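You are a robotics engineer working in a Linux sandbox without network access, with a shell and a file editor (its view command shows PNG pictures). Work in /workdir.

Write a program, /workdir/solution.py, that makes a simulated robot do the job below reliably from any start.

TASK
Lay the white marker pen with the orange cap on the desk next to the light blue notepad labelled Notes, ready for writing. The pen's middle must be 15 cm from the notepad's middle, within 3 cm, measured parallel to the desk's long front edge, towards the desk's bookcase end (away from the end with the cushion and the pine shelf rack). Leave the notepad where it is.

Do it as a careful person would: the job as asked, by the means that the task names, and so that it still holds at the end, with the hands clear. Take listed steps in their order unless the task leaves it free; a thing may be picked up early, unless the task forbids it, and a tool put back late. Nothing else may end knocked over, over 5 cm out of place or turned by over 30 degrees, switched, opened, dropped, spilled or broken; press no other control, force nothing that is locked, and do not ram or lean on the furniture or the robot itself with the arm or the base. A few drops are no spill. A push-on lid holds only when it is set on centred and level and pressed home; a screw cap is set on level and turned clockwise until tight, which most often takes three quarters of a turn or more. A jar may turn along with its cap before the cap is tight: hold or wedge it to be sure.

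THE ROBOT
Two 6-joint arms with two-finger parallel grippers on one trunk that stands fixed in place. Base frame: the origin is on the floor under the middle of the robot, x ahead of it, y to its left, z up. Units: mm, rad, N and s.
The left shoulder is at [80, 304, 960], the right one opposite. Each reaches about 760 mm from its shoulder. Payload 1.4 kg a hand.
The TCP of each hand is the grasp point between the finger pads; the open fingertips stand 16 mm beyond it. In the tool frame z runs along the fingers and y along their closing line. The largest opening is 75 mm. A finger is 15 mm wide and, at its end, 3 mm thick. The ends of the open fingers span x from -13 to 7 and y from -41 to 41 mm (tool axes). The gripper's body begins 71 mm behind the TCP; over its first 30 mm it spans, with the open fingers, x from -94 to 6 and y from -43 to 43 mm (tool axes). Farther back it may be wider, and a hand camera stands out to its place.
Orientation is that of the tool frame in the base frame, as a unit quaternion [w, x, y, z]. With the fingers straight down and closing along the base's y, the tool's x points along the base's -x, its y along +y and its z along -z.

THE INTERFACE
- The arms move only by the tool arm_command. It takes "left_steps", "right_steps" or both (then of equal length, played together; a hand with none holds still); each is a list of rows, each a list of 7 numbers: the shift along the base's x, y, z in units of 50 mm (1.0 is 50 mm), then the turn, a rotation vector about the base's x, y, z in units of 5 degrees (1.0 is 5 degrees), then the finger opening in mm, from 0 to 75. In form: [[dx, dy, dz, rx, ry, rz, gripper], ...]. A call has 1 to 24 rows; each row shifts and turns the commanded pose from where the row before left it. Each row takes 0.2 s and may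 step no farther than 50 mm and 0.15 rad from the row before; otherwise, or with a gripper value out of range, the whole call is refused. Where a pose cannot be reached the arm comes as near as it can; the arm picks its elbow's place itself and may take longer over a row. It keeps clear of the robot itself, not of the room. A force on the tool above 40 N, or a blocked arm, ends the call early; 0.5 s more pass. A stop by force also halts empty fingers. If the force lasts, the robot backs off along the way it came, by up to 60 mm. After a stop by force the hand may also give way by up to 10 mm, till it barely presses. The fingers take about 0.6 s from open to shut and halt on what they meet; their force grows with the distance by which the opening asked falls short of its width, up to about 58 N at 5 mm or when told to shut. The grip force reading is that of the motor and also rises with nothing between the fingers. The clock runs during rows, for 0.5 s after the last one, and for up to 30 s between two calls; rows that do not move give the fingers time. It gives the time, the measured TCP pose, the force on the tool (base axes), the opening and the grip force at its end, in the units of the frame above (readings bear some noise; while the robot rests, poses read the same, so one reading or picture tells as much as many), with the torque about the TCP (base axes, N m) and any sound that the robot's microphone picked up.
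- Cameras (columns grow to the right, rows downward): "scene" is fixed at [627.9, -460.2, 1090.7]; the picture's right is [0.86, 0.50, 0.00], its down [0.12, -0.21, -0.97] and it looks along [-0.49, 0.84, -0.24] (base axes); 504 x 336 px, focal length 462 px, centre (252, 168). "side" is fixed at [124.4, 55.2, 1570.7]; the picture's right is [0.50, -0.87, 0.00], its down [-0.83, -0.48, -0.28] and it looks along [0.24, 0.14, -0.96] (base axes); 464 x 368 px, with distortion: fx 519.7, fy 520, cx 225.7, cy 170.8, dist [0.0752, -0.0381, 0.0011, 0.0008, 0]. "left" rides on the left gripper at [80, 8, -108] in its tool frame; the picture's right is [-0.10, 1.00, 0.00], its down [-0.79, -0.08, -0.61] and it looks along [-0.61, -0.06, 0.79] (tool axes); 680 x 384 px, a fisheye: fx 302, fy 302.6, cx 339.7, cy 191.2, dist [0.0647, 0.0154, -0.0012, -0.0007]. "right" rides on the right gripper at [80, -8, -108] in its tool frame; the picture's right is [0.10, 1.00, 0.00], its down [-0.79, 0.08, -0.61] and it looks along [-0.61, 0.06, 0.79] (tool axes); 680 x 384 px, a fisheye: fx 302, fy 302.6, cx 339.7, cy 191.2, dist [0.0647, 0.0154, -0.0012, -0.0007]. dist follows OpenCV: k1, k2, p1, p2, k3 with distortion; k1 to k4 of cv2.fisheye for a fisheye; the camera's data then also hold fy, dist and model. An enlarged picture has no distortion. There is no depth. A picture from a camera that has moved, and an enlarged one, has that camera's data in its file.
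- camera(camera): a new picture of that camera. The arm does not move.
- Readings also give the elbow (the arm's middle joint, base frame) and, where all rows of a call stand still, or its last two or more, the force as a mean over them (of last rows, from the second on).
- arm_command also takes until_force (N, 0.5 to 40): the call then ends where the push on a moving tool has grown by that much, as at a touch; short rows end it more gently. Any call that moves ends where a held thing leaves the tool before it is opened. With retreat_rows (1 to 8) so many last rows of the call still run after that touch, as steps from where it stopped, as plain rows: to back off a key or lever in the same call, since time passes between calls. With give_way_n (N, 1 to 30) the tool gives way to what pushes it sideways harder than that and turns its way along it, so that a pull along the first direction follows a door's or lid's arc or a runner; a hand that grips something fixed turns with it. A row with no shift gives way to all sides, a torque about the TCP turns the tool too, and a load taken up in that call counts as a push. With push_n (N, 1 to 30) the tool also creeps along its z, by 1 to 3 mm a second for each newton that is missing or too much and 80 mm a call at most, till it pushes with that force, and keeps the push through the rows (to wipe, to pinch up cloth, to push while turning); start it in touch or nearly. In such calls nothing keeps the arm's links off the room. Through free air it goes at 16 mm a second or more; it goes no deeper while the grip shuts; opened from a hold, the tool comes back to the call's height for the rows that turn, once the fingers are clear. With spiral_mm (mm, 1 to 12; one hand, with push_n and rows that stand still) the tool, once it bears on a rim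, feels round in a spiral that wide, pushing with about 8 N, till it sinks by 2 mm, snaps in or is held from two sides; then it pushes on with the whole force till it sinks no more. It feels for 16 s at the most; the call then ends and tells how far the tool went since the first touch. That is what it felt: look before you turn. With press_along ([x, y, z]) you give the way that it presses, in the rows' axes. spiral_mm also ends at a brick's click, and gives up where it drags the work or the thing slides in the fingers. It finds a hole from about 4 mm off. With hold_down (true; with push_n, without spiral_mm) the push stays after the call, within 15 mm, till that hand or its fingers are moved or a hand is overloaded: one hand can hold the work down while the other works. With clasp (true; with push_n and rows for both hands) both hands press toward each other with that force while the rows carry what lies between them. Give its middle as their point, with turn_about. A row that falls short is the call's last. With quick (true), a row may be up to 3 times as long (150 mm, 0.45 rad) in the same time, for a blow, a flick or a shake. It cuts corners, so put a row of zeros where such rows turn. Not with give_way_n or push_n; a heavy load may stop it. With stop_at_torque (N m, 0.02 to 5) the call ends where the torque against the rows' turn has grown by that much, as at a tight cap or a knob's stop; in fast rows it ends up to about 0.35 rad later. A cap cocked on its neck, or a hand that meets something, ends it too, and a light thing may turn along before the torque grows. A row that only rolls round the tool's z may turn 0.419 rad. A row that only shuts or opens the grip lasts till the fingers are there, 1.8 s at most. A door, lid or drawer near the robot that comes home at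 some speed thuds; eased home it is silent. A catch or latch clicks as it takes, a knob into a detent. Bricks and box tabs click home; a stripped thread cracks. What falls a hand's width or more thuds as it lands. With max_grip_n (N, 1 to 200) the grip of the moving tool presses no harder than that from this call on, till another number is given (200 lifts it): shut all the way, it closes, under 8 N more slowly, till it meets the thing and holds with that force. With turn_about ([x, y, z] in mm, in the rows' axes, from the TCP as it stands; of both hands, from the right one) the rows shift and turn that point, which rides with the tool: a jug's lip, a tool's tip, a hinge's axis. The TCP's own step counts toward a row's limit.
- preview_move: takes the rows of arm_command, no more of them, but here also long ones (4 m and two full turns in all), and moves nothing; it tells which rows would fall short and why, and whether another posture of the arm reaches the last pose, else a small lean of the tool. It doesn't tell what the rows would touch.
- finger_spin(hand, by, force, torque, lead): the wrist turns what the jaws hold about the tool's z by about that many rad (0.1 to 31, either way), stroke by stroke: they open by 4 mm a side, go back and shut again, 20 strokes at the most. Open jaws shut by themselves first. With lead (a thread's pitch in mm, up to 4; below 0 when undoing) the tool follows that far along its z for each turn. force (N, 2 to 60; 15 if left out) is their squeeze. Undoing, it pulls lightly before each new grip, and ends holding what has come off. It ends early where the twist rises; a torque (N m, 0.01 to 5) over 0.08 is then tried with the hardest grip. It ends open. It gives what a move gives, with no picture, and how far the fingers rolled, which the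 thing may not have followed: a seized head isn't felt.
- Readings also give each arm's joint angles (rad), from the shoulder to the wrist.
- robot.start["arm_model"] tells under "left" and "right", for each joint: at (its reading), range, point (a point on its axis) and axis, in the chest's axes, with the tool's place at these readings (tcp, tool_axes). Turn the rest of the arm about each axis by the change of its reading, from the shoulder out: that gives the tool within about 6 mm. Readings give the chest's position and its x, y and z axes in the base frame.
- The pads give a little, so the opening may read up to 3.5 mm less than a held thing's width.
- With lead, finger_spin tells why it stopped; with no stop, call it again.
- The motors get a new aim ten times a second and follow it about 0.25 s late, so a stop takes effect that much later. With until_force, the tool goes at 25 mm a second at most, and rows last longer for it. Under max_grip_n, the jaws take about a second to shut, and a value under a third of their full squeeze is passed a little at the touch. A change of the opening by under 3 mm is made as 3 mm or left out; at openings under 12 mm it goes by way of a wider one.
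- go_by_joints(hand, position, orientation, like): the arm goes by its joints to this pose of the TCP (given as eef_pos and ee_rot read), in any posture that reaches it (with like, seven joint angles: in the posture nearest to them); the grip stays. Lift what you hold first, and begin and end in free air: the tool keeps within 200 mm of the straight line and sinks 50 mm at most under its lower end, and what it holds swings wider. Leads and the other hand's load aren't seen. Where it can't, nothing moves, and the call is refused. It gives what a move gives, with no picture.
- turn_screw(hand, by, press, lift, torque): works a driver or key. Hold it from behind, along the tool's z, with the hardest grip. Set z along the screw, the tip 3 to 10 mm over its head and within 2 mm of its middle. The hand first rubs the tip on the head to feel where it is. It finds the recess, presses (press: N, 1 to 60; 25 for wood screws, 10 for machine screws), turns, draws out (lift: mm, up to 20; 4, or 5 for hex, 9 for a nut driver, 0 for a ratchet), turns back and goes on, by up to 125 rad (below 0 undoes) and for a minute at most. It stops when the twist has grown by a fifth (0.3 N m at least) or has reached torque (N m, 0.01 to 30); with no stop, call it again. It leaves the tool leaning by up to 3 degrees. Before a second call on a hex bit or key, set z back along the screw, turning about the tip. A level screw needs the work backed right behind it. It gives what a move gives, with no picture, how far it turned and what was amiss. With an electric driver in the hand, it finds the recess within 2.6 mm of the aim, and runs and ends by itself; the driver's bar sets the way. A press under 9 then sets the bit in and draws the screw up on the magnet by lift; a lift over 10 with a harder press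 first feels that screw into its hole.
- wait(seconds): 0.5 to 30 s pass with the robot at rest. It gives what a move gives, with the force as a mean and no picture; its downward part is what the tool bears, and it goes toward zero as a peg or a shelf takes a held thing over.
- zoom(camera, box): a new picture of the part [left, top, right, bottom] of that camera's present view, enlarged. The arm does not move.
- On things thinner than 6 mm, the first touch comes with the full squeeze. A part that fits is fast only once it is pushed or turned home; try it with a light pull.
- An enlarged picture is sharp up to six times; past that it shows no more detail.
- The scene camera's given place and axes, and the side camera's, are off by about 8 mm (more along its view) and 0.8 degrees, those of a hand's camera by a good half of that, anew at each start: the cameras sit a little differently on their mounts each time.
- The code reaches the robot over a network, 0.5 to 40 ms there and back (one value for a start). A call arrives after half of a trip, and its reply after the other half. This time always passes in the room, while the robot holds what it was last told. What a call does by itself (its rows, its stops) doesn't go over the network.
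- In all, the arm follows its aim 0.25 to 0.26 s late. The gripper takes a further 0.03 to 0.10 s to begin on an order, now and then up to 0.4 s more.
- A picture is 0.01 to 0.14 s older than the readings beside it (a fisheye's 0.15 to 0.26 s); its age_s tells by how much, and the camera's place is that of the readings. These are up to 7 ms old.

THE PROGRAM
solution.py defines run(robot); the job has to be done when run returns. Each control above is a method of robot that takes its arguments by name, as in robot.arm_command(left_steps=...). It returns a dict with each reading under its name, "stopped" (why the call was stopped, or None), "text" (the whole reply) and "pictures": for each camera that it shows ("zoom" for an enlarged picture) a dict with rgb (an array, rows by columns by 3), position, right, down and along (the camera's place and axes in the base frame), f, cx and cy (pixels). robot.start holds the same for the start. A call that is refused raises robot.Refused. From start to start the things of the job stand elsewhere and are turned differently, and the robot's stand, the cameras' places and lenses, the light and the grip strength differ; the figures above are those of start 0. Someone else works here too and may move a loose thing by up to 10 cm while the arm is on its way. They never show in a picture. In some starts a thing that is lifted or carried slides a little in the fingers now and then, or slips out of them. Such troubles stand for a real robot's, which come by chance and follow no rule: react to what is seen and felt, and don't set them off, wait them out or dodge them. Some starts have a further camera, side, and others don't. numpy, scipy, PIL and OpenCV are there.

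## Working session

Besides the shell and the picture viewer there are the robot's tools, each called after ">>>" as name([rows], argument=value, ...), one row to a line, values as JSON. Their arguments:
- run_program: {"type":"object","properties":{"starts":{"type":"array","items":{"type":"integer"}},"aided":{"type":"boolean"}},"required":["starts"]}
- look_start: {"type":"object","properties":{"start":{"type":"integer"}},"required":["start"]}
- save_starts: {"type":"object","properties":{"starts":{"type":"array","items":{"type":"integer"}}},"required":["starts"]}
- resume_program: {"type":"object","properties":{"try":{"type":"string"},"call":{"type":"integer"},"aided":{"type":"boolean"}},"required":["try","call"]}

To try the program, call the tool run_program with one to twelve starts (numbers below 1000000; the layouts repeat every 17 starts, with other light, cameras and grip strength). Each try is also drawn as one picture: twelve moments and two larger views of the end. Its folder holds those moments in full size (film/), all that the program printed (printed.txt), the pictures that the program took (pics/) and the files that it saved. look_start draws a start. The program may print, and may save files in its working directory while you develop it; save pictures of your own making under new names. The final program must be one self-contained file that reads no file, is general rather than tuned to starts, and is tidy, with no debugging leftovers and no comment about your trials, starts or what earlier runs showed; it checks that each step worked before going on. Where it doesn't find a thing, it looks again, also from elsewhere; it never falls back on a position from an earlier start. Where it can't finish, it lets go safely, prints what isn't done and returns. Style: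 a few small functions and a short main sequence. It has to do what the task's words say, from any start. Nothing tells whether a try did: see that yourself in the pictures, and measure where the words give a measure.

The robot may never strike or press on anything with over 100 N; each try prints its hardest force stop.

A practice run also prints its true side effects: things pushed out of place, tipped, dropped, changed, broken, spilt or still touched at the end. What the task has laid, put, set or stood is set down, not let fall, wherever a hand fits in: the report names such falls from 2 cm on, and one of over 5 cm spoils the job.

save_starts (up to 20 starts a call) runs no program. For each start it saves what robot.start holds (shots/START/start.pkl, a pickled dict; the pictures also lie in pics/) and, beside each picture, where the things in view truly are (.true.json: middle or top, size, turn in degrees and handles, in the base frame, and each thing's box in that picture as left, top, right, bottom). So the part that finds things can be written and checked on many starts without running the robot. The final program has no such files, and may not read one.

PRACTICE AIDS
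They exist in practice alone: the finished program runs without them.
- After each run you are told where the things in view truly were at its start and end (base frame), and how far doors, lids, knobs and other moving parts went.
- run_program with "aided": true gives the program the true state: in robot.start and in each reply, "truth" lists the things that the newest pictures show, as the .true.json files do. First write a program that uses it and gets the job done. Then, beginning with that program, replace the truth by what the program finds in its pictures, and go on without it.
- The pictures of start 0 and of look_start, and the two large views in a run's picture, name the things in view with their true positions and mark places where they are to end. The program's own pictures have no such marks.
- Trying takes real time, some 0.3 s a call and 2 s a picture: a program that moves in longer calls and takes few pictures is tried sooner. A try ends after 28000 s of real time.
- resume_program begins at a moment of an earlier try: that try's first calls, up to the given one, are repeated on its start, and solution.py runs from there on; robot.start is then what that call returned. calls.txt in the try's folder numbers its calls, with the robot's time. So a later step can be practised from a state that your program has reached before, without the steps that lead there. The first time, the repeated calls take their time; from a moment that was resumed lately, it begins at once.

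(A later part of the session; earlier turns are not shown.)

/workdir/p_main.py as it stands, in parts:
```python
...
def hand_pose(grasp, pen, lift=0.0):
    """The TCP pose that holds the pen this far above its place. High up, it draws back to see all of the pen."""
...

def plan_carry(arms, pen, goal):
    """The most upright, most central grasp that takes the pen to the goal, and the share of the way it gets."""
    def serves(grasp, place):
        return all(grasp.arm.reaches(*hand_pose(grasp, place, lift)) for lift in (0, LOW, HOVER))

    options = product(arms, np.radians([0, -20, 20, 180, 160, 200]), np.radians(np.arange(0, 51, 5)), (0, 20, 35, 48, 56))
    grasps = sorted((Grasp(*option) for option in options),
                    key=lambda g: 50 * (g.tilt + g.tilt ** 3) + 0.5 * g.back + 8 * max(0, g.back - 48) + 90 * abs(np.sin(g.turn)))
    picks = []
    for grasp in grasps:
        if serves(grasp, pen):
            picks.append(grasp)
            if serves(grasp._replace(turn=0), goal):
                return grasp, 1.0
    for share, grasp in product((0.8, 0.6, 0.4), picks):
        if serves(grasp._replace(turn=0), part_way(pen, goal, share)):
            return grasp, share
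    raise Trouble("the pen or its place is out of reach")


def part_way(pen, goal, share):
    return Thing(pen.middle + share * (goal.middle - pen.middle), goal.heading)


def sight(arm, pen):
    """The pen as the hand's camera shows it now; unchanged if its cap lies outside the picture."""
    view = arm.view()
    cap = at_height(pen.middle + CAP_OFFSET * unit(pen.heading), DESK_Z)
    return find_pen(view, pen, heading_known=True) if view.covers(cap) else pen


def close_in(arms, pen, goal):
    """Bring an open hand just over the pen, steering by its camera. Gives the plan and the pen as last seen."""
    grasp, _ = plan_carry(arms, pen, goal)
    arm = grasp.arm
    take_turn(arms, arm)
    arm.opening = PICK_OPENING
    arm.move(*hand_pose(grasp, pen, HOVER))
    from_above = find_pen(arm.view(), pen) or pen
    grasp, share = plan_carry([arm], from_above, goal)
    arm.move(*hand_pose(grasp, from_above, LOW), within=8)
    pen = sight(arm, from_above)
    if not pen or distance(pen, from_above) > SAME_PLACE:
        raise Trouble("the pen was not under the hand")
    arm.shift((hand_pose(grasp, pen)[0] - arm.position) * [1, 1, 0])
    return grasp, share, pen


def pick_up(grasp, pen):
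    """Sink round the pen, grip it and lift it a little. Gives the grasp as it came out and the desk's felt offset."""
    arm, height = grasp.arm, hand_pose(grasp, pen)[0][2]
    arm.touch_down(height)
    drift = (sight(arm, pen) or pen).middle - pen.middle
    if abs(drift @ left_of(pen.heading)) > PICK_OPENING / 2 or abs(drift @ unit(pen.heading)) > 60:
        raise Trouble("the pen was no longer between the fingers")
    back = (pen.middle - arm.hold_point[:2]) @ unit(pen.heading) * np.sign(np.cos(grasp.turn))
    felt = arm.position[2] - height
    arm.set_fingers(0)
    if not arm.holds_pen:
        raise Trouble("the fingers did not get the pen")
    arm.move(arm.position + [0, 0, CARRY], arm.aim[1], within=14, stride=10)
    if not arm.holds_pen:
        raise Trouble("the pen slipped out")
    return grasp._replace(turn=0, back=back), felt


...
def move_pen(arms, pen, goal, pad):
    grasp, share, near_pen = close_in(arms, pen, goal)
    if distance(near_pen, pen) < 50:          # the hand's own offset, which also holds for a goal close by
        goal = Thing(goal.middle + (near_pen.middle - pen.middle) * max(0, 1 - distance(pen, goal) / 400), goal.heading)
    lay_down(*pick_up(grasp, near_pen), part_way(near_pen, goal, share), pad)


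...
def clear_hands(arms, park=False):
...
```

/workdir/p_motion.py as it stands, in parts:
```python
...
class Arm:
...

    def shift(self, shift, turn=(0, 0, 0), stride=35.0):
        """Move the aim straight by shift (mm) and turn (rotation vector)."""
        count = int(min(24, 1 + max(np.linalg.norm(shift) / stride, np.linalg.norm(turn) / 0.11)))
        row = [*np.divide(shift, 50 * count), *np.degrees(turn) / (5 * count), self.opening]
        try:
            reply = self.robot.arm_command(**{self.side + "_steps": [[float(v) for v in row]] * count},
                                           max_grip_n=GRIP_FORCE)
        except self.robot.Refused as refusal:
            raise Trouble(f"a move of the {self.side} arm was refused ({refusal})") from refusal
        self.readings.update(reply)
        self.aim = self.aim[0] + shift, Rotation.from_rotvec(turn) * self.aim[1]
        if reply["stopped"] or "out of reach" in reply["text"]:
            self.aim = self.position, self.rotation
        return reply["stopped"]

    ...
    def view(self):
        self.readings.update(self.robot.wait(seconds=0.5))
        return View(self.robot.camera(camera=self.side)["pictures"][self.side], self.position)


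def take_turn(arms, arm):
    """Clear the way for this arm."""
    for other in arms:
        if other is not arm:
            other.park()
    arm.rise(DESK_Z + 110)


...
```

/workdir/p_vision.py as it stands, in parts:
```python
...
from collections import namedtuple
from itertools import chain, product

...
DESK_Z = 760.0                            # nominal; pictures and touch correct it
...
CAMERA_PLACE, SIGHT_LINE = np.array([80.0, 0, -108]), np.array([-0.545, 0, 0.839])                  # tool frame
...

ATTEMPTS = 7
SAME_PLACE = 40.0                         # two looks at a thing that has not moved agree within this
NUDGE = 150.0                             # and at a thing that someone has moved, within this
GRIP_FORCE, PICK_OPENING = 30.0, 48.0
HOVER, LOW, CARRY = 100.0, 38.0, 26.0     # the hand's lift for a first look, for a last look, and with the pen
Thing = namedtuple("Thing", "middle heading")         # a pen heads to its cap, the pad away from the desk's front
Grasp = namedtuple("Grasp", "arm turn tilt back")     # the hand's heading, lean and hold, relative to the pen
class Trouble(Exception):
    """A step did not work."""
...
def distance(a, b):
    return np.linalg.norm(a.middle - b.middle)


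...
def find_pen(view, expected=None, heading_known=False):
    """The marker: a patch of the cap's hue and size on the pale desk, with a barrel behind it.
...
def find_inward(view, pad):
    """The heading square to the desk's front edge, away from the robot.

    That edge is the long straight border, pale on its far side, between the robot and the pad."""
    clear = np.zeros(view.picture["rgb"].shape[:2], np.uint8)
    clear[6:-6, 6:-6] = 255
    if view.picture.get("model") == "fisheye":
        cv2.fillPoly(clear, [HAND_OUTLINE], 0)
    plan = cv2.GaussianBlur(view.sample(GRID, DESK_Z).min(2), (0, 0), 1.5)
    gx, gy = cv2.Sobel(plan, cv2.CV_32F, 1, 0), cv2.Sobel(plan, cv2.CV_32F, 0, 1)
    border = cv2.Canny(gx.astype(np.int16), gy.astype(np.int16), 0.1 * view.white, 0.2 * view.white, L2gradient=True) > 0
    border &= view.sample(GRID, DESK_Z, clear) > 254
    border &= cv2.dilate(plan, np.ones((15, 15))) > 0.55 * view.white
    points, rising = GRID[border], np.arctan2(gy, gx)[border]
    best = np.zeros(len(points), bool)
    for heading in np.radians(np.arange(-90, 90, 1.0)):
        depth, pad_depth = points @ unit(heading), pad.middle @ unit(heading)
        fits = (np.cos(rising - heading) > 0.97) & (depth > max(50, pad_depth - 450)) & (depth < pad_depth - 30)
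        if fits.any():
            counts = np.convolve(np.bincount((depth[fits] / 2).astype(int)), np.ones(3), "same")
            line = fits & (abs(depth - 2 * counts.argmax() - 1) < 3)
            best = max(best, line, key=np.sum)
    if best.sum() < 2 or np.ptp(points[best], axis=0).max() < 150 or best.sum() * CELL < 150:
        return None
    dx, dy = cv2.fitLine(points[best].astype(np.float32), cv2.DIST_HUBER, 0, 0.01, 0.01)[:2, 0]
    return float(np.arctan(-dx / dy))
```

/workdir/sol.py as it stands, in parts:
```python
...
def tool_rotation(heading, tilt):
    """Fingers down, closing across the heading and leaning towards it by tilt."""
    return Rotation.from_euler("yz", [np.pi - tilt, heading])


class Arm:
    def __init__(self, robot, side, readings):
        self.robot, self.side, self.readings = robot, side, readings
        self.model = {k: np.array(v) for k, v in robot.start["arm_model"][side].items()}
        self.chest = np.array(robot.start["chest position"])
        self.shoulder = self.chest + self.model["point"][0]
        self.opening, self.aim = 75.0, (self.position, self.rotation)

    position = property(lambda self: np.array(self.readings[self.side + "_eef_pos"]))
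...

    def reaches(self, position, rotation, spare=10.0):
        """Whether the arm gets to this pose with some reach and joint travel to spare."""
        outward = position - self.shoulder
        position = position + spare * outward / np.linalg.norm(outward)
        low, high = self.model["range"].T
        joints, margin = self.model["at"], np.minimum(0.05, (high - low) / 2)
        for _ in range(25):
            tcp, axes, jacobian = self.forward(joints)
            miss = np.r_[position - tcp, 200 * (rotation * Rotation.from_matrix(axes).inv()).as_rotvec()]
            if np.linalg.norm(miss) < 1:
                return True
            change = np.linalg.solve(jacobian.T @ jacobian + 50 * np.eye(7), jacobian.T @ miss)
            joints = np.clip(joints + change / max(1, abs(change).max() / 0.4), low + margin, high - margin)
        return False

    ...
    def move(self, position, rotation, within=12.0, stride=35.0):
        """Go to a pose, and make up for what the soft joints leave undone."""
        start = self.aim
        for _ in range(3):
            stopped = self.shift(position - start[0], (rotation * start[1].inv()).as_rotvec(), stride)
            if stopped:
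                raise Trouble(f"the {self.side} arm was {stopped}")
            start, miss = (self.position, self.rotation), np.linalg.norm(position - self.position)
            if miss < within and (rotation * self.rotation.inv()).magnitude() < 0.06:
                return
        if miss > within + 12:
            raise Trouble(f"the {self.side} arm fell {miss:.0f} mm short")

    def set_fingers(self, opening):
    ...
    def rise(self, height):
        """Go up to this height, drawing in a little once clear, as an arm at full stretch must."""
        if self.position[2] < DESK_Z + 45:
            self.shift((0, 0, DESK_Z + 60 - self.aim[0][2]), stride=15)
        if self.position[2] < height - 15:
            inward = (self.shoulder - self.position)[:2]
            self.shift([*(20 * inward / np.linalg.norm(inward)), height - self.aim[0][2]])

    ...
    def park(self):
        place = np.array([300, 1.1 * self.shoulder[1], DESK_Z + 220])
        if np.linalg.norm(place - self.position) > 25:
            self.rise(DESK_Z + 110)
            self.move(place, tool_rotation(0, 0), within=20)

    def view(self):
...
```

View /workdir/runs/013_start39/film.png

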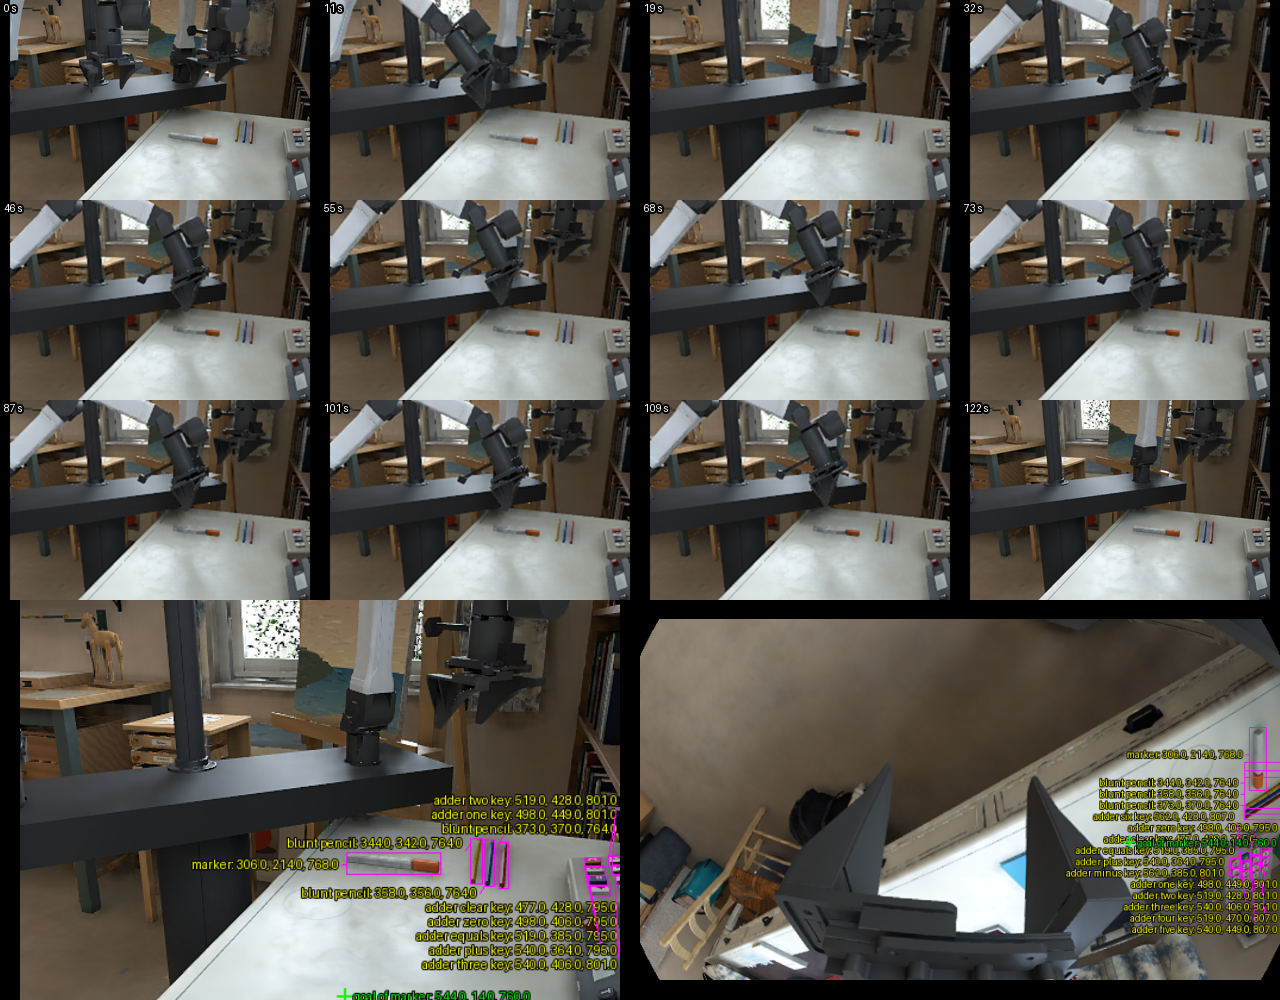

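```bash
cd /workdir && python - <<'E'
def rep(s,a,b):
    assert s.count(a)==1,a
    return s.replace(a,b)
s=open('p_motion.py').read()
s=rep(s,"""        self.opening, self.aim = 75.0, (self.position, self.rotation)
""","""        self.rest = np.array([300, 1.15 * self.shoulder[1], DESK_Z + 270])
        self.opening, self.aim = 75.0, (self.position, self.rotation)
        self.missed = []
""")
s=rep(s,'''    def reaches(self, position, rotation, spare=10.0):
        """Whether the arm gets to this pose with some reach and joint travel to spare."""
        outward = position - self.shoulder
        position = position + spare * outward / np.linalg.norm(outward)
''','''    def reaches(self, position, rotation):
        """Whether the arm gets to this pose with reach and joint travel to spare, clear of the resting other hand."""
        if np.linalg.norm(position[:2] - self.rest[:2] * [1, -1]) < HANDS_APART:
            return False
        if any(np.linalg.norm(position - p) < 30 and (rotation * r.inv()).magnitude() < 0.12 for p, r in self.missed):
            return False
        outward = position - self.shoulder
        position = position + 10 * outward / np.linalg.norm(outward)
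''')
s=rep(s,"""        if miss > within + 12:
""","""        if miss > within + 12:
            self.missed.append((position, rotation))
""")
s=rep(s,"""        place = np.array([300, 1.1 * self.shoulder[1], DESK_Z + 220])
        if np.linalg.norm(place - self.position) > 25:
            self.rise(DESK_Z + 110)
            self.move(place, tool_rotation(0, 0), within=20)
""","""        if np.linalg.norm(self.rest - self.position) > 25:
            self.rise(DESK_Z + 110)
            self.move(self.rest, tool_rotation(0, 0), within=20)
""")
open('p_motion.py','w').write(s)
s=open('p_vision.py').read()
s=rep(s,"GRIP_FORCE, PICK_OPENING","HANDS_APART = 160.0\nGRIP_FORCE, PICK_OPENING")
open('p_vision.py','w').write(s)
E
cat p_vision.py p_motion.py p_main.py > sol.py; python - <<'E'
import pickle,numpy as np
from sol import *
st=pickle.load(open('shots/0/start.pkl','rb'))
class R: start=st
a=Arm(R,'left',dict(st));print(a.model['range'].round(2).tolist())
print([(z,a.reaches(np.array([300,350,z]),tool_rotation(0,0))) for z in range(980,1140,20)])
E
cat > p_prev.py <<'E'


def run(robot):
    readings = dict(robot.start)
    arms = [Arm(robot, side, readings) for side in ("left", "right")]
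    clear_hands(arms, park=True)
    h = np.radians(45)
    def preview(arm, poses):
        p, r, rows = *arm.aim, []
        for q, s in poses:
            rows.append([*((q - p) / 50), *(np.degrees((s * r.inv()).as_rotvec()) / 5), 48.0]); p, r = q, s
        t = robot.preview_move(**{arm.side + "_steps": [[float(v) for v in row] for row in rows]})["text"]
        return t
    with open("out.txt", "w") as f:
        for goal in ((544, 14), (646, -188), (411, 134)):
            goal = Thing(np.array(goal, float), h)
            for x, y in product((230, 270, 310, 350, 400, 460), (60, 110, 150, 190, 230, 280, 340)):
                if x + y < 380 or (goal.middle[0] == 411 and x > 310): continue
                pen = Thing(np.array([x, y], float), h)
                try:
                    g, share = plan_carry(arms, pen, goal)
                except Trouble as t:
                    print(goal.middle, x, y, "NOPLAN", file=f); continue
                to = part_way(pen, goal, share); g2 = g._replace(turn=0)
                t = preview(g.arm, [hand_pose(g, pen, HOVER), hand_pose(g, pen, LOW), hand_pose(g, pen, -8), hand_pose(g, pen, CARRY), hand_pose(g2, to, CARRY), hand_pose(g2, to, -8)])
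                print(goal.middle, x, y, g.arm.side, round(np.degrees(g.turn)), round(np.degrees(g.tilt)), g.back, share, "|", t.replace("\n", " ")[:260], file=f, flush=True)
E
cat p_vision.py p_motion.py p_main.py p_prev.py > solution.py
```

```text
[[-2.58, 3.02], [-1.54, 2.06], [0.0, 0.0], [0.03, 3.05], [-1.54, 1.54], [0.03, 3.11], [-2.06, 2.06]]
[(980, True), (1000, True), (1020, False), (1040, False), (1060, False), (1080, False), (1100, False), (1120, False)]
```

>>> run_program(starts=[39], aided=true)

```text
start 39: the program ran to its end; ended at 99 s after 95 calls; force stops 0; side effects: none; picture: runs/014_start39/film.png
truly, at the start (base frame, mm): marker middle [344.0, 178.0, 768.0], turned -45.0 degrees; white desk wing top [742.0, 36.0, 760.0], turned -45.0 degrees; blunt pencil middle [344.0, 342.0, 764.0], turned 46.0 degrees; blunt pencil middle [358.0, 356.0, 764.0], turned 46.0 degrees; blunt pencil middle [373.0, 370.0, 764.0], turned 46.0 degrees; adder zero key middle [498.0, 406.0, 795.0], slid to -0.0 (shut 0.0, open 3.0); adder equals key middle [519.0, 385.0, 795.0], slid to -0.0 (shut 0.0, open 3.0); adder clear key middle [477.0, 428.0, 795.0], slid to -0.0 (shut 0.0, open 3.0); adder plus key middle [540.0, 364.0, 795.0], slid to -0.0 (shut 0.0, open 3.0); letter scale switch middle [592.0, 286.0, 793.0], slid to 0.0 (shut 0.0, open 14.0); adder two key middle [519.0, 428.0, 801.0], slid to -0.0 (shut 0.0, open 3.0); adder three key middle [540.0, 406.0, 801.0], slid to -0.0 (shut 0.0, open 3.0); adder one key middle [498.0, 449.0, 801.0], slid to -0.0 (shut 0.0, open 3.0); adder minus key middle [562.0, 385.0, 801.0], slid to -0.0 (shut 0.0, open 3.0); desk stamp drawer middle [477.0, 146.0, 650.0], slid to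 0.0 (shut 0.0, open 360.0); adder five key middle [540.0, 449.0, 807.0], slid to -0.0 (shut 0.0, open 3.0)
truly, at the end (base frame, mm): marker middle [344.0, 178.0, 768.0], turned -45.0 degrees; white desk wing top [742.0, 36.0, 760.0], turned -45.0 degrees; blunt pencil middle [344.0, 342.0, 764.0], turned 46.0 degrees; blunt pencil middle [358.0, 356.0, 764.0], turned 46.0 degrees; blunt pencil middle [373.0, 370.0, 764.0], turned 46.0 degrees; adder clear key middle [477.0, 428.0, 795.0], slid to -0.0 (shut 0.0, open 3.0); adder zero key middle [498.0, 406.0, 795.0], slid to -0.0 (shut 0.0, open 3.0); adder one key middle [498.0, 449.0, 801.0], slid to -0.0 (shut 0.0, open 3.0); adder equals key middle [519.0, 385.0, 795.0], slid to -0.0 (shut 0.0, open 3.0); adder two key middle [519.0, 428.0, 801.0], slid to -0.0 (shut 0.0, open 3.0); adder plus key middle [540.0, 364.0, 795.0], slid to -0.0 (shut 0.0, open 3.0); adder three key middle [540.0, 406.0, 801.0], slid to -0.0 (shut 0.0, open 3.0); adder four key middle [519.0, 470.0, 807.0], slid to -0.0 (shut 0.0, open 3.0); adder five key middle [540.0, 449.0, 807.0], slid to -0.0 (shut 0.0, open 3.0); adder minus key middle [562.0, 385.0, 801.0], slid to -0.0 (shut 0.0, open 3.0); adder six key middle [562.0, 428.0, 807.0], slid to -0.0 (shut 0.0, open 3.0)
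truly, parts that move: adder zero key slides from 0 (shut) to 3 (open) mm: -0 at the start, -0 to -0 on the way, -0 at the end; adder equals key slides from 0 (shut) to 3 (open) mm: -0 at the start, -0 to -0 on the way, -0 at the end; adder clear key slides from 0 (shut) to 3 (open) mm: -0 at the start, -0 to -0 on the way, -0 at the end; adder plus key slides from 0 (shut) to 3 (open) mm: -0 at the start, -0 to -0 on the way, -0 at the end; letter scale switch slides from 0 (shut) to 14 (open) mm: 0 at the start, 0 to 0 on the way, 0 at the end; adder two key slides from 0 (shut) to 3 (open) mm: -0 at the start, -0 to -0 on the way, -0 at the end; adder three key slides from 0 (shut) to 3 (open) mm: -0 at the start, -0 to -0 on the way, -0 at the end; adder one key slides from 0 (shut) to 3 (open) mm: -0 at the start, -0 to -0 on the way, -0 at the end
```

```bash
cd /workdir && head -2 runs/014_start39/out.txt; cat runs/014_start39/printed.txt; python - <<'E'
import re,collections
L=open('runs/014_start39/out.txt').read().strip().split('\n')
c=collections.Counter(l.split('|')[-1][:60] for l in L);top=c.most_common(1)[0][0];print(len(L),c.most_common(3))
g=collections.defaultdict(str)
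for l in L:
    a=l.split(']');p=a[1].split('|')[0].split()
    g[a[0]+' '+p[0]]+=f" {p[1]}:"+(f"{p[2][0]}{p[4]}/{p[5]}"+('' if p[3]=='0' else 't'+p[3])+('' if p[6]=='1.0' else '*'+p[6]) if len(p)>3 else 'XX')
    if l.split('|')[-1][:60]!=top: print(l[:230])
for k in g: print(k,g[k])
E
```

```text
[544.  14.] 230 150 right 0 25 0 1.0 | right hand would fall short: row 3, 4 (row 3: the arm would meet the robot's body; short by 44.0 mm and 0.0 rad; another posture of the arm reaches the last pose)
[544.  14.] 230 190 right 0 25 0 1.0 | right hand would fall short: row 3, 4 (row 3: the arm would meet the robot's body; short by 43.0 mm and 0.0 rad; another posture of the arm reaches the last pose)
93 [(' every row is in reach', 81), (' right hand would fall short: row 2, 3, 4 (row 2: the arm wo', 3), (' right hand would fall short: row 3, 4 (row 3: the arm would', 2)]
[544.  14.] 230 150 right 0 25 0 1.0 | right hand would fall short: row 3, 4 (row 3: the arm would meet the robot's body; short by 44.0 mm and 0.0 rad; another posture of the arm reaches the last pose)
[544.  14.] 230 190 right 0 25 0 1.0 | right hand would fall short: row 3, 4 (row 3: the arm would meet the robot's body; short by 43.0 mm and 0.0 rad; another posture of the arm reaches the last pose)
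[544.  14.] 230 230 right 0 20 35 1.0 | right hand would fall short: row 2, 3, 4, 5, 6 (row 2: the arm would meet the robot's body; short by 73.0 mm and 0.0 rad; another posture of the arm reaches the last pose)
[544.  14.] 270 230 right 0 15 48 1.0 | right hand would fall short: row 3 (row 3: the arm would meet the robot's body; short by 10.0 mm and 0.0 rad; another posture of the arm reaches the last pose)
[ 646. -188.] 230 150 right 0 35 0 1.0 | right hand would fall short: row 1, 2, 3, 4, 5, 6 (row 1: the arm would meet the robot's body; short by 6.0 mm and 0.017 rad; another posture of the arm reaches the last pose)
[ 646. -188.] 230 190 right 0 35 0 1.0 | right hand would fall short: row 1, 2, 3, 4, 5, 6 (row 1: the arm would meet the robot's body; short by 6.0 mm and 0.017 rad; another posture of the arm reaches the last pose)
[ 646. -188.] 230 230 right 0 25 35 1.0 | right hand would fall short: row 2, 3, 4, 5, 6 (row 2: the arm would meet the robot's body; short by 77.0 mm and 0.0 rad; another posture of the arm reaches the last pose)
[ 646. -188.] 230 340 left 0 15 0 0.6 | left hand would fall short: row 3 (row 3: the arm would meet the robot's body; short by 13.0 mm and 0.0 rad; another posture of the arm reaches the last pose)
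[ 646. -188.] 270 110 right 0 35 0 1.0 | right hand would fall short: row 2, 3, 4 (row 2: the arm would meet the robot's body; short by 16.0 mm and 0.0 rad; another posture of the arm reaches the last pose)
[ 646. -188.] 270 150 right 0 35 0 1.0 | right hand would fall short: row 2, 3, 4 (row 2: the arm would meet the robot's body; short by 15.0 mm and 0.0 rad; another posture of the arm reaches the last pose)
[ 646. -188.] 270 190 right 0 35 0 1.0 | right hand would fall short: row 2, 3, 4 (row 2: the arm would meet the robot's body; short by 12.0 mm and 0.0 rad; another posture of the arm reaches the last pose)
[ 646. -188.] 270 230 right 0 25 48 1.0 | right hand would fall short: row 3 (row 3: the arm would meet the robot's body; short by 32.0 mm and 0.0 rad; another posture of the arm reaches the last pose)
[544.  14. 230  150:r25/0 190:r25/0 230:r20/35 280:l0/0*0.8 340:l0/0*0.8
[544.  14. 270  110:r25/0 150:r25/0 190:r25/0 230:r15/48 280:l5/0*0.8 340:l0/0*0.8
[544.  14. 310  110:r25/0 150:r25/0 190:r20/20 230:r20/56 280:l5/0*0.8 340:l5/0*0.8
[544.  14. 350  60:r25/0 110:r25/0 150:r25/0 190:r25/0 230:r40/56t20 280:l10/0*0.8 340:l10/0*0.8
[544.  14. 400  60:r25/0 110:r25/0 150:r25/0 190:r30/0 230:r25/48 280:l15/0*0.8 340:l10/0*0.8
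[544.  14. 460  60:r25/0 110:r25/0 150:r30/0 190:r25/48 230:r40/20 280:r50/20 340:l20/0*0.8
[ 646. -188. 230  150:r35/0 190:r35/0 230:r25/35 280:l0/0*0.4 340:l15/0*0.6
[ 646. -188. 270  110:r35/0 150:r35/0 190:r35/0 230:r25/48 280:l0/0*0.4 340:l0/0*0.4
[ 646. -188. 310  110:r35/0 150:r35/0 190:r30/20 230:r20/56 280:l0/0*0.4 340:l0/0*0.4
[ 646. -188. 350  60:r35/0 110:r35/0 150:r35/0 190:r35/0 230:r40/56t20 280:l0/0*0.4 340:l0/0*0.4
[ 646. -188. 400  60:r35/0 110:r35/0 150:r35/0 190:r35/0 230:r25/48 280:l0/0*0.4 340:l0/0*0.4
[ 646. -188. 460  60:r35/0 110:r35/0 150:r35/0 190:r25/48 230:r40/20 280:r50/20 340:l10/0*0.4
[411. 134. 230  150:l0/0 190:l0/0 230:l0/0 280:l0/0 340:l0/0
[411. 134. 270  110:l0/0 150:l0/0 190:l0/0 230:l0/0 280:l0/0 340:l0/0
[411. 134. 310  110:l0/0 150:l0/0 190:l0/0 230:l0/0 280:l0/0 340:l0/0
```

```bash
cd /workdir && python - <<'E'
import json,glob,pickle,numpy as np
names=set()
for L in range(17):
    T={}
    for f in glob.glob(f'shots/{L}/pics/*.true.json'):
        for t in json.load(open(f))['things']: T[t['name']]=t
    st=pickle.load(open(f'shots/{L}/start.pkl','rb'));names|=set(T)
    print(L,T['white desk wing']['centre'],T['white desk wing'].get('size'),st['left_eef_pos'],st['right_eef_pos'],st['chest position'])
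print(sorted(n for n in names if 'adder' not in n))
E
python - <<'E'
def rep(s,a,b):
    assert s.count(a)==1,a
    return s.replace(a,b)
s=open('/workdir/p_motion.py').read()
s=rep(s,"np.array([300, 1.15 * self.shoulder[1], DESK_Z + 270])","np.array([320, 1.1 * self.shoulder[1], DESK_Z + 310])")
s=rep(s,"self.move(self.rest, tool_rotation(0, 0), within=20)","self.move(self.rest, tool_rotation(0, 0.45), within=20)")
s=rep(s,'''to spare, clear of the resting other hand."""
        if np.linalg.norm(position[:2] - self.rest[:2] * [1, -1]) < HANDS_APART:
            return False
''','''to spare, its camera clear of the robot."""
        if np.all((position + rotation.apply(CAMERA_PLACE))[[0, 2]] < BEAM_CORNER):
            return False
''')
open('/workdir/p_motion.py','w').write(s)
s=open('/workdir/p_vision.py').read()
s=rep(s,"HANDS_APART = 160.0\n","")
s=rep(s,"\nATTEMPTS = 7","BEAM_CORNER = np.array([188.0, 915.0])    # x and z of the beam that carries the arms, with room for a camera\n\nATTEMPTS = 7")
open('/workdir/p_vision.py','w').write(s)
s=open('/workdir/p_main.py').read()
s=rep(s,"(0, 20, 35, 48, 56))","(-20, 0, 20, 35, 48, 56))")
s=rep(s,"+ 0.5 * g.back +","+ 0.5 * abs(g.back) +")
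s=rep(s,'''and the share of the way it gets."""''','''and the share of the way it gets; or None."""''')
s=rep(s,'''    raise Trouble("the pen or its place is out of reach")
''','''    return None
''')
a=s.index('def close_in(');b=s.index('def pick_up(')
s=s[:a]+'''def hover(arms, pen, goal):
    """Look at the pen from above with the hand that is to take it. Gives the plan and the pen as seen from there."""
    free = list(arms)
    while plan := plan_carry(free, pen, goal):
        arm = plan[0].arm
        take_turn(arms, arm)
        arm.opening = PICK_OPENING
        arm.move(*hand_pose(plan[0], pen, HOVER))
        pen = find_pen(arm.view(), pen) or pen
        if plan := plan_carry([arm], pen, goal):
            return *plan, pen
        free.remove(arm)
    raise Trouble("the pen or its place is out of reach")


def close_in(grasp, from_above):
    """Bring the open hand just over the pen, steering by its camera. Gives the pen as last seen."""
    arm = grasp.arm
    arm.move(*hand_pose(grasp, from_above, LOW), within=8)
    pen = sight(arm, from_above)
    if not pen or distance(pen, from_above) > SAME_PLACE:
        raise Trouble("the pen was not under the hand")
    arm.shift((hand_pose(grasp, pen)[0] - arm.position) * [1, 1, 0])
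    return pen


'''+s[b:]
s=rep(s,"    grasp, share, near_pen = close_in(arms, pen, goal)\n","    grasp, share, from_above = hover(arms, pen, goal)\n    near_pen = close_in(grasp, from_above)\n")
open('/workdir/p_main.py','w').write(s)
s=open('/workdir/p_prev.py').read()
s=rep(s,"except Trouble as t:","except TypeError as t:")
s=rep(s,"(230, 270, 310, 350, 400, 460)","(210, 240, 270, 310, 350, 400)")
open('/workdir/p_prev.py','w').write(s)
E
cat > prevsum.py <<'E'
import sys,collections
L=open(sys.argv[1]+'/out.txt').read().strip().split('\n')
g=collections.defaultdict(str)
for l in L:
    a=l.split(']');p=a[1].split('|')[0].split()
    g[a[0]+' '+p[0]]+=f" {p[1]}:"+(f"{p[2][0]}{p[4]}/{p[5]}"+('' if p[3]=='0' else 't'+p[3])+('' if p[6]=='1.0' else '*'+p[6]) if len(p)>3 else 'XX')
    if 'every row' not in l: print(l[:165])
for k in g: print(k,g[k])
E
python --version; cat p_vision.py p_motion.py p_main.py p_prev.py > solution.py && python -c "import solution"
```

```text
Python 3.13.15Traceback (most recent call last):
  File "<stdin>", line 8, in <module>
KeyError: 'centre'
```

>>> run_program(starts=[39], aided=true)

```text
start 39: the program ran to its end; ended at 102 s after 93 calls; force stops 0; side effects: none; picture: runs/015_start39/film.png
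truly, at the start (base frame, mm): marker middle [344.0, 178.0, 768.0], turned -45.0 degrees; white desk wing top [742.0, 36.0, 760.0], turned -45.0 degrees; blunt pencil middle [344.0, 342.0, 764.0], turned 46.0 degrees; blunt pencil middle [358.0, 356.0, 764.0], turned 46.0 degrees; blunt pencil middle [373.0, 370.0, 764.0], turned 46.0 degrees; adder zero key middle [498.0, 406.0, 795.0], slid to -0.0 (shut 0.0, open 3.0); adder equals key middle [519.0, 385.0, 795.0], slid to -0.0 (shut 0.0, open 3.0); adder clear key middle [477.0, 428.0, 795.0], slid to -0.0 (shut 0.0, open 3.0); adder plus key middle [540.0, 364.0, 795.0], slid to -0.0 (shut 0.0, open 3.0); letter scale switch middle [592.0, 286.0, 793.0], slid to 0.0 (shut 0.0, open 14.0); adder two key middle [519.0, 428.0, 801.0], slid to -0.0 (shut 0.0, open 3.0); adder three key middle [540.0, 406.0, 801.0], slid to -0.0 (shut 0.0, open 3.0); adder one key middle [498.0, 449.0, 801.0], slid to -0.0 (shut 0.0, open 3.0); adder minus key middle [562.0, 385.0, 801.0], slid to -0.0 (shut 0.0, open 3.0); desk stamp drawer middle [477.0, 146.0, 650.0], slid to 0.0 (shut 0.0, open 360.0); adder five key middle [540.0, 449.0, 807.0], slid to -0.0 (shut 0.0, open 3.0)
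truly, at the end (base frame, mm): marker middle [344.0, 178.0, 768.0], turned -45.0 degrees; white desk wing top [742.0, 36.0, 760.0], turned -45.0 degrees; blunt pencil middle [344.0, 342.0, 764.0], turned 46.0 degrees; blunt pencil middle [358.0, 356.0, 764.0], turned 46.0 degrees; blunt pencil middle [373.0, 370.0, 764.0], turned 46.0 degrees; adder clear key middle [477.0, 428.0, 795.0], slid to -0.0 (shut 0.0, open 3.0); adder zero key middle [498.0, 406.0, 795.0], slid to -0.0 (shut 0.0, open 3.0); adder equals key middle [519.0, 385.0, 795.0], slid to -0.0 (shut 0.0, open 3.0); adder one key middle [498.0, 449.0, 801.0], slid to -0.0 (shut 0.0, open 3.0); adder two key middle [519.0, 428.0, 801.0], slid to -0.0 (shut 0.0, open 3.0); adder plus key middle [540.0, 364.0, 795.0], slid to -0.0 (shut 0.0, open 3.0); adder three key middle [540.0, 406.0, 801.0], slid to -0.0 (shut 0.0, open 3.0); adder four key middle [519.0, 470.0, 807.0], slid to -0.0 (shut 0.0, open 3.0); adder five key middle [540.0, 449.0, 807.0], slid to -0.0 (shut 0.0, open 3.0); adder minus key middle [562.0, 385.0, 801.0], slid to -0.0 (shut 0.0, open 3.0); adder six key middle [562.0, 428.0, 807.0], slid to -0.0 (shut 0.0, open 3.0)
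truly, parts that move: adder zero key slides from 0 (shut) to 3 (open) mm: -0 at the start, -0 to -0 on the way, -0 at the end; adder equals key slides from 0 (shut) to 3 (open) mm: -0 at the start, -0 to -0 on the way, -0 at the end; adder clear key slides from 0 (shut) to 3 (open) mm: -0 at the start, -0 to -0 on the way, -0 at the end; adder plus key slides from 0 (shut) to 3 (open) mm: -0 at the start, -0 to -0 on the way, -0 at the end; letter scale switch slides from 0 (shut) to 14 (open) mm: 0 at the start, 0 to 0 on the way, 0 at the end; adder two key slides from 0 (shut) to 3 (open) mm: -0 at the start, -0 to -0 on the way, -0 at the end; adder three key slides from 0 (shut) to 3 (open) mm: -0 at the start, -0 to -0 on the way, -0 at the end; adder one key slides from 0 (shut) to 3 (open) mm: -0 at the start, -0 to -0 on the way, -0 at the end
```

```bash
cd /workdir && cat runs/015_start39/printed.txt; python prevsum.py runs/015_start39
```

```text
[544.  14.] 210 190 left 180 0 0 0.8 | left hand would fall short: row 2, 3, 4, 5, 6 (row 2: the arm would meet the robot's body; short by 29.0 mm and 0.0 rad; anoth
[544.  14.] 210 230 left 180 0 0 0.8 | left hand would fall short: row 2, 3, 4, 5, 6 (row 2: the arm would meet the robot's body; short by 29.0 mm and 0.0 rad; anoth
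[544.  14.] 210 280 left 180 0 -20 0.8 | left hand would fall short: row 1, 2, 3, 4, 5, 6 (row 1: the arm would meet the robot's body; short by 11.0 mm and 0.122 rad
[ 646. -188.] 210 190 left 180 0 0 0.4 | left hand would fall short: row 2, 3, 4, 5, 6 (row 2: the arm would meet the robot's body; short by 29.0 mm and 0.0 rad; ano
[ 646. -188.] 210 230 left 180 0 0 0.4 | left hand would fall short: row 2, 3, 4, 5, 6 (row 2: the arm would meet the robot's body; short by 29.0 mm and 0.0 rad; ano
[ 646. -188.] 210 280 left 180 0 -20 0.4 | left hand would fall short: row 1, 2, 3, 4, 5 (row 1: the arm would meet the robot's body; short by 11.0 mm and 0.122 rad;
[ 646. -188.] 240 340 left 20 20 0 0.6 | left hand would fall short: row 3 (row 3: the arm would meet the robot's body; short by 12.0 mm and 0.0 rad; another posture
[411. 134.] 210 190 left 180 0 0 1.0 | left hand would fall short: row 2, 3, 4, 5, 6 (row 2: the arm would meet the robot's body; short by 29.0 mm and 0.0 rad; anoth
[411. 134.] 210 230 left 180 0 0 1.0 | left hand would fall short: row 2, 3, 4, 5, 6 (row 2: the arm would meet the robot's body; short by 29.0 mm and 0.0 rad; anoth
[411. 134.] 210 280 left 180 0 -20 1.0 | left hand would fall short: row 1, 2, 3, 4, 5 (row 1: the arm would meet the robot's body; short by 11.0 mm and 0.122 rad; a
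[411. 134.] 240 150 left 180 0 0 1.0 | left hand would fall short: row 2, 3, 4, 5, 6 (row 2: the arm would meet the robot's body; short by 5.0 mm and 0.0 rad; anothe
[411. 134.] 240 190 left 180 0 0 1.0 | left hand would fall short: row 2, 3, 4, 5, 6 (row 2: the arm would meet the robot's body; short by 5.0 mm and 0.0 rad; anothe
[411. 134.] 240 230 left 180 0 0 1.0 | left hand would fall short: row 2, 3, 4, 5, 6 (row 2: the arm would meet the robot's body; short by 5.0 mm and 0.0 rad; anothe
[544.  14. 210  190:l0/0t180*0.8 230:l0/0t180*0.8 280:l0/-20t180*0.8 340:l0/-20t20*0.8
[544.  14. 240  150:r25/0t20 190:r25/0t20 230:r25/0t20 280:r35/-20t20 340:l0/-20*0.8
[544.  14. 270  110:r30/-20 150:r30/-20 190:r30/-20 230:r30/-20 280:r35/0t20 340:l0/0*0.8
[544.  14. 310  110:r25/0 150:r25/0 190:r25/0 230:r30/0 280:r30/35 340:r45/20t20
[544.  14. 350  60:r25/0 110:r25/0 150:r25/0 190:r25/0 230:r30/0 280:r35/35 340:r45/35t20
[544.  14. 400  60:r25/0 110:r25/0 150:r25/0 190:r30/0 230:r25/48 280:r35/48 340:r50/48
[ 646. -188. 210  190:l0/0t180*0.4 230:l0/0t180*0.4 280:l0/-20t180*0.4 340:l0/-20t20*0.4
[ 646. -188. 240  150:r15/0t20*0.8 190:r15/0t20*0.8 230:r20/0t20*0.8 280:r35/-20t20*0.8 340:l20/0t20*0.6
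[ 646. -188. 270  110:r35/0t20 150:r35/0t20 190:r35/0t20 230:r35/0t20 280:r35/0t20 340:l0/0*0.4
[ 646. -188. 310  110:r35/0 150:r35/0 190:r35/0 230:r35/0 280:r30/35 340:r45/20t20
[ 646. -188. 350  60:r35/0 110:r35/0 150:r35/0 190:r35/0 230:r35/0 280:r35/35 340:r45/35t20
[ 646. -188. 400  60:r35/0 110:r35/0 150:r35/0 190:r35/0 230:r25/48 280:r35/48 340:r50/48
[411. 134. 210  190:l0/0t180 230:l0/0t180 280:l0/-20t180 340:l0/-20t20
[411. 134. 240  150:l0/0t180 190:l0/0t180 230:l0/0t180 280:l0/-20 340:l0/-20
[411. 134. 270  110:l0/0 150:l0/0 190:l0/0 230:l0/0 280:l0/0 340:l0/0
[411. 134. 310  110:l0/0 150:l0/0 190:l0/0 230:l0/0 280:l0/0 340:l0/0
```

```bash
cd /workdir && python - <<'E'
def rep(s,a,b):
    assert s.count(a)==1,a
    return s.replace(a,b)
s=open('p_vision.py').read()
s=rep(s,"BEAM_CORNER = np.array([188.0, 915.0])    # x and z of the beam that carries the arms, with room for a camera\n","")
open('p_vision.py','w').write(s)
s=open('p_motion.py').read()
s=rep(s,'''to spare, its camera clear of the robot."""
        if np.all((position + rotation.apply(CAMERA_PLACE))[[0, 2]] < BEAM_CORNER):
            return False
''','''to spare, and has not missed it before."""
''')
a=s.index('    def shift(');b=s.index('        self.readings.update(reply)')
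s=s[:a]+'''    def row(self, shift, turn):
        return [float(v) for v in (*np.divide(shift, 50), *np.degrees(turn) / 5, self.opening)]

    def send(self, control, rows, **options):
        try:
            return control(**{self.side + "_steps": rows}, **options)
        except self.robot.Refused as refusal:
            raise Trouble(f"a move of the {self.side} arm was refused ({refusal})") from refusal

    def clears_body(self, poses):
        """Whether the hand would keep off the robot's body through these poses, even 10 mm nearer to it."""
        path = [self.aim] + [(position - [10, 0, 0], rotation) for position, rotation in poses]
        rows = [self.row(b[0] - a[0], (b[1] * a[1].inv()).as_rotvec()) for a, b in zip(path, path[1:])]
        return "robot's body" not in self.send(self.robot.preview_move, rows)["text"]

    def shift(self, shift, turn=(0, 0, 0), stride=35.0):
        """Move the aim straight by shift (mm) and turn (rotation vector). Gives why it was stopped, if it was."""
        count = int(min(24, 1 + max(np.linalg.norm(shift) / stride, np.linalg.norm(turn) / 0.11)))
        rows = [self.row(np.divide(shift, count), np.divide(turn, count))] * count
        reply = self.send(self.robot.arm_command, rows, max_grip_n=GRIP_FORCE)
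'''+s[b:]
open('p_motion.py','w').write(s)
s=open('p_main.py').read()
a=s.index('def plan_carry(');b=s.index('def part_way(')
s=s[:a]+'''def awkwardness(grasp):
    lean, off_centre = grasp.tilt + grasp.tilt ** 3, abs(grasp.back) + 16 * max(0, grasp.back - 48)
    return 50 * lean + 0.5 * off_centre + 90 * abs(np.sin(grasp.turn))


def plan_carry(arms, pen, goal):
    """The handiest grasp that takes the pen to the goal, or else part of the way, and that share; or None."""
    def serves(grasp, place):
        return all(grasp.arm.reaches(*hand_pose(grasp, place, lift)) for lift in (0, LOW, HOVER))

    turns, tilts = np.radians([0, -20, 20, 180, 160, 200]), np.radians(np.arange(0, 51, 5))
    grasps = sorted((Grasp(*option) for option in product(arms, turns, tilts, (-20, 0, 20, 35, 48, 56))), key=awkwardness)
    picks = cache(lambda grasp: serves(grasp, pen))
    clear = cache(lambda grasp: grasp.arm.clears_body([hand_pose(grasp, pen, lift) for lift in (HOVER, -10)]))
    for share, grasp in product((1.0, 0.8, 0.6, 0.4), grasps):
        if picks(grasp) and serves(grasp._replace(turn=0), part_way(pen, goal, share)) and clear(grasp):
            return grasp, share
    return None


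'''+s[b:]
open('p_main.py','w').write(s)
s=open('p_vision.py').read()
s=rep(s,"from itertools import","from functools import cache\nfrom itertools import")
open('p_vision.py','w').write(s)
s=open('p_prev.py').read()
s=rep(s,"(210, 240, 270, 310, 350, 400)","(210, 240, 270, 310)")
s=rep(s,"(60, 110, 150, 190, 230, 280, 340)","(110, 150, 190, 230, 280, 340)")
open('p_prev.py','w').write(s)
E
cat p_vision.py p_motion.py p_main.py p_prev.py > solution.py && python -c "import solution"
python - <<'E'
import json,glob,pickle,numpy as np
names=set()
for L in range(17):
    T={}
    for f in glob.glob(f'/workdir/shots/{L}/pics/*.true.json'):
        for t in json.load(open(f))['things']: T[t['name']]=t
    st=pickle.load(open(f'/workdir/shots/{L}/start.pkl','rb'));names|=set(T)
    d=T['white desk wing'];print(L,d.get('top') or d,d.get('size'),np.round(st['left_eef_pos']),np.round(st['right_eef_pos']))
print(sorted(n for n in names if 'adder' not in n))
E
```

```text
0 [707.0, 71.0, 760.0] [1260.0, 640.0] [393. 378. 932.] [271. -16. 933.]
1 [707.0, 71.0, 760.0] [1260.0, 640.0] [313. 118. 975.] [ 310. -124.  959.]
2 [742.0, 35.0, 760.0] [1260.0, 640.0] [320.  95. 933.] [ 333. -212.  932.]
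3 [778.0, 71.0, 760.0] [1260.0, 640.0] [306. 131. 954.] [ 309. -128. 1004.]
4 [742.0, 35.0, 760.0] [1260.0, 640.0] [363. 157. 933.] [ 369. -138.  933.]
5 [742.0, 36.0, 760.0] [1260.0, 640.0] [287. 171. 986.] [322. -90. 957.]
6 [707.0, 71.0, 760.0] [1260.0, 640.0] [355. 262. 975.] [324. -74. 933.]
7 [742.0, 35.0, 760.0] [1260.0, 640.0] [ 256.   98. 1001.] [ 253. -101. 1014.]
8 [778.0, 71.0, 760.0] [1260.0, 640.0] [307. 405. 932.] [271. -12. 933.]
9 [742.0, 35.0, 760.0] [1260.0, 640.0] [ 260.  297. 1024.] [272.  14. 933.]
10 [650.0, 0.0, 760.0] [1260.0, 640.0] [317. 110. 954.] [ 349. -185.  933.]
11 [742.0, 36.0, 760.0] [1260.0, 640.0] [296. 259. 992.] [271. -16. 934.]
12 [742.0, 35.0, 760.0] [1260.0, 640.0] [ 263.   82. 1000.] [ 307. -133.  974.]
13 [707.0, 71.0, 760.0] [1260.0, 640.0] [327. 219. 932.] [319. -96. 934.]
14 [742.0, 35.0, 760.0] [1260.0, 640.0] [ 305.  137. 1012.] [ 294. -158. 1004.]
15 [742.0, 35.0, 760.0] [1260.0, 640.0] [314. 108. 935.] [ 292. -160.  999.]
16 [778.0, 71.0, 760.0] [1260.0, 640.0] [330. 216. 932.] [329. -57. 933.]
['blunt pencil', 'desk card drawer', 'desk stamp drawer', 'jotter', 'letter scale switch', 'marker', 'pencil sharpener', 'shavings drawer', 'tare key', 'white desk wing']
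```

>>> run_program(starts=[39], aided=true)

```text
start 39: the program ran to its end; ended at 179 s after 1814 calls; force stops 0; side effects: none; picture: runs/016_start39/film.png
truly, at the start (base frame, mm): marker middle [344.0, 178.0, 768.0], turned -45.0 degrees; white desk wing top [742.0, 36.0, 760.0], turned -45.0 degrees; blunt pencil middle [344.0, 342.0, 764.0], turned 46.0 degrees; blunt pencil middle [358.0, 356.0, 764.0], turned 46.0 degrees; blunt pencil middle [373.0, 370.0, 764.0], turned 46.0 degrees; adder zero key middle [498.0, 406.0, 795.0], slid to -0.0 (shut 0.0, open 3.0); adder equals key middle [519.0, 385.0, 795.0], slid to -0.0 (shut 0.0, open 3.0); adder clear key middle [477.0, 428.0, 795.0], slid to -0.0 (shut 0.0, open 3.0); adder plus key middle [540.0, 364.0, 795.0], slid to -0.0 (shut 0.0, open 3.0); letter scale switch middle [592.0, 286.0, 793.0], slid to 0.0 (shut 0.0, open 14.0); adder two key middle [519.0, 428.0, 801.0], slid to -0.0 (shut 0.0, open 3.0); adder three key middle [540.0, 406.0, 801.0], slid to -0.0 (shut 0.0, open 3.0); adder one key middle [498.0, 449.0, 801.0], slid to -0.0 (shut 0.0, open 3.0); adder minus key middle [562.0, 385.0, 801.0], slid to -0.0 (shut 0.0, open 3.0); desk stamp drawer middle [477.0, 146.0, 650.0], slid to 0.0 (shut 0.0, open 360.0); adder five key middle [540.0, 449.0, 807.0], slid to -0.0 (shut 0.0, open 3.0)
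truly, at the end (base frame, mm): marker middle [344.0, 178.0, 768.0], turned -45.0 degrees; white desk wing top [742.0, 36.0, 760.0], turned -45.0 degrees; blunt pencil middle [344.0, 342.0, 764.0], turned 46.0 degrees; blunt pencil middle [358.0, 356.0, 764.0], turned 46.0 degrees; blunt pencil middle [373.0, 370.0, 764.0], turned 46.0 degrees; adder clear key middle [477.0, 428.0, 795.0], slid to -0.0 (shut 0.0, open 3.0); adder zero key middle [498.0, 406.0, 795.0], slid to -0.0 (shut 0.0, open 3.0); adder equals key middle [519.0, 385.0, 795.0], slid to -0.0 (shut 0.0, open 3.0); adder one key middle [498.0, 449.0, 801.0], slid to -0.0 (shut 0.0, open 3.0); adder two key middle [519.0, 428.0, 801.0], slid to -0.0 (shut 0.0, open 3.0); adder plus key middle [540.0, 364.0, 795.0], slid to -0.0 (shut 0.0, open 3.0); adder three key middle [540.0, 406.0, 801.0], slid to -0.0 (shut 0.0, open 3.0); adder four key middle [519.0, 470.0, 807.0], slid to -0.0 (shut 0.0, open 3.0); adder five key middle [540.0, 449.0, 807.0], slid to -0.0 (shut 0.0, open 3.0); adder minus key middle [562.0, 385.0, 801.0], slid to -0.0 (shut 0.0, open 3.0); adder six key middle [562.0, 428.0, 807.0], slid to -0.0 (shut 0.0, open 3.0)
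truly, parts that move: adder zero key slides from 0 (shut) to 3 (open) mm: -0 at the start, -0 to -0 on the way, -0 at the end; adder equals key slides from 0 (shut) to 3 (open) mm: -0 at the start, -0 to -0 on the way, -0 at the end; adder clear key slides from 0 (shut) to 3 (open) mm: -0 at the start, -0 to -0 on the way, -0 at the end; adder plus key slides from 0 (shut) to 3 (open) mm: -0 at the start, -0 to -0 on the way, -0 at the end; letter scale switch slides from 0 (shut) to 14 (open) mm: 0 at the start, 0 to 0 on the way, 0 at the end; adder two key slides from 0 (shut) to 3 (open) mm: -0 at the start, -0 to -0 on the way, -0 at the end; adder three key slides from 0 (shut) to 3 (open) mm: -0 at the start, -0 to -0 on the way, -0 at the end; adder one key slides from 0 (shut) to 3 (open) mm: -0 at the start, -0 to -0 on the way, -0 at the end
```

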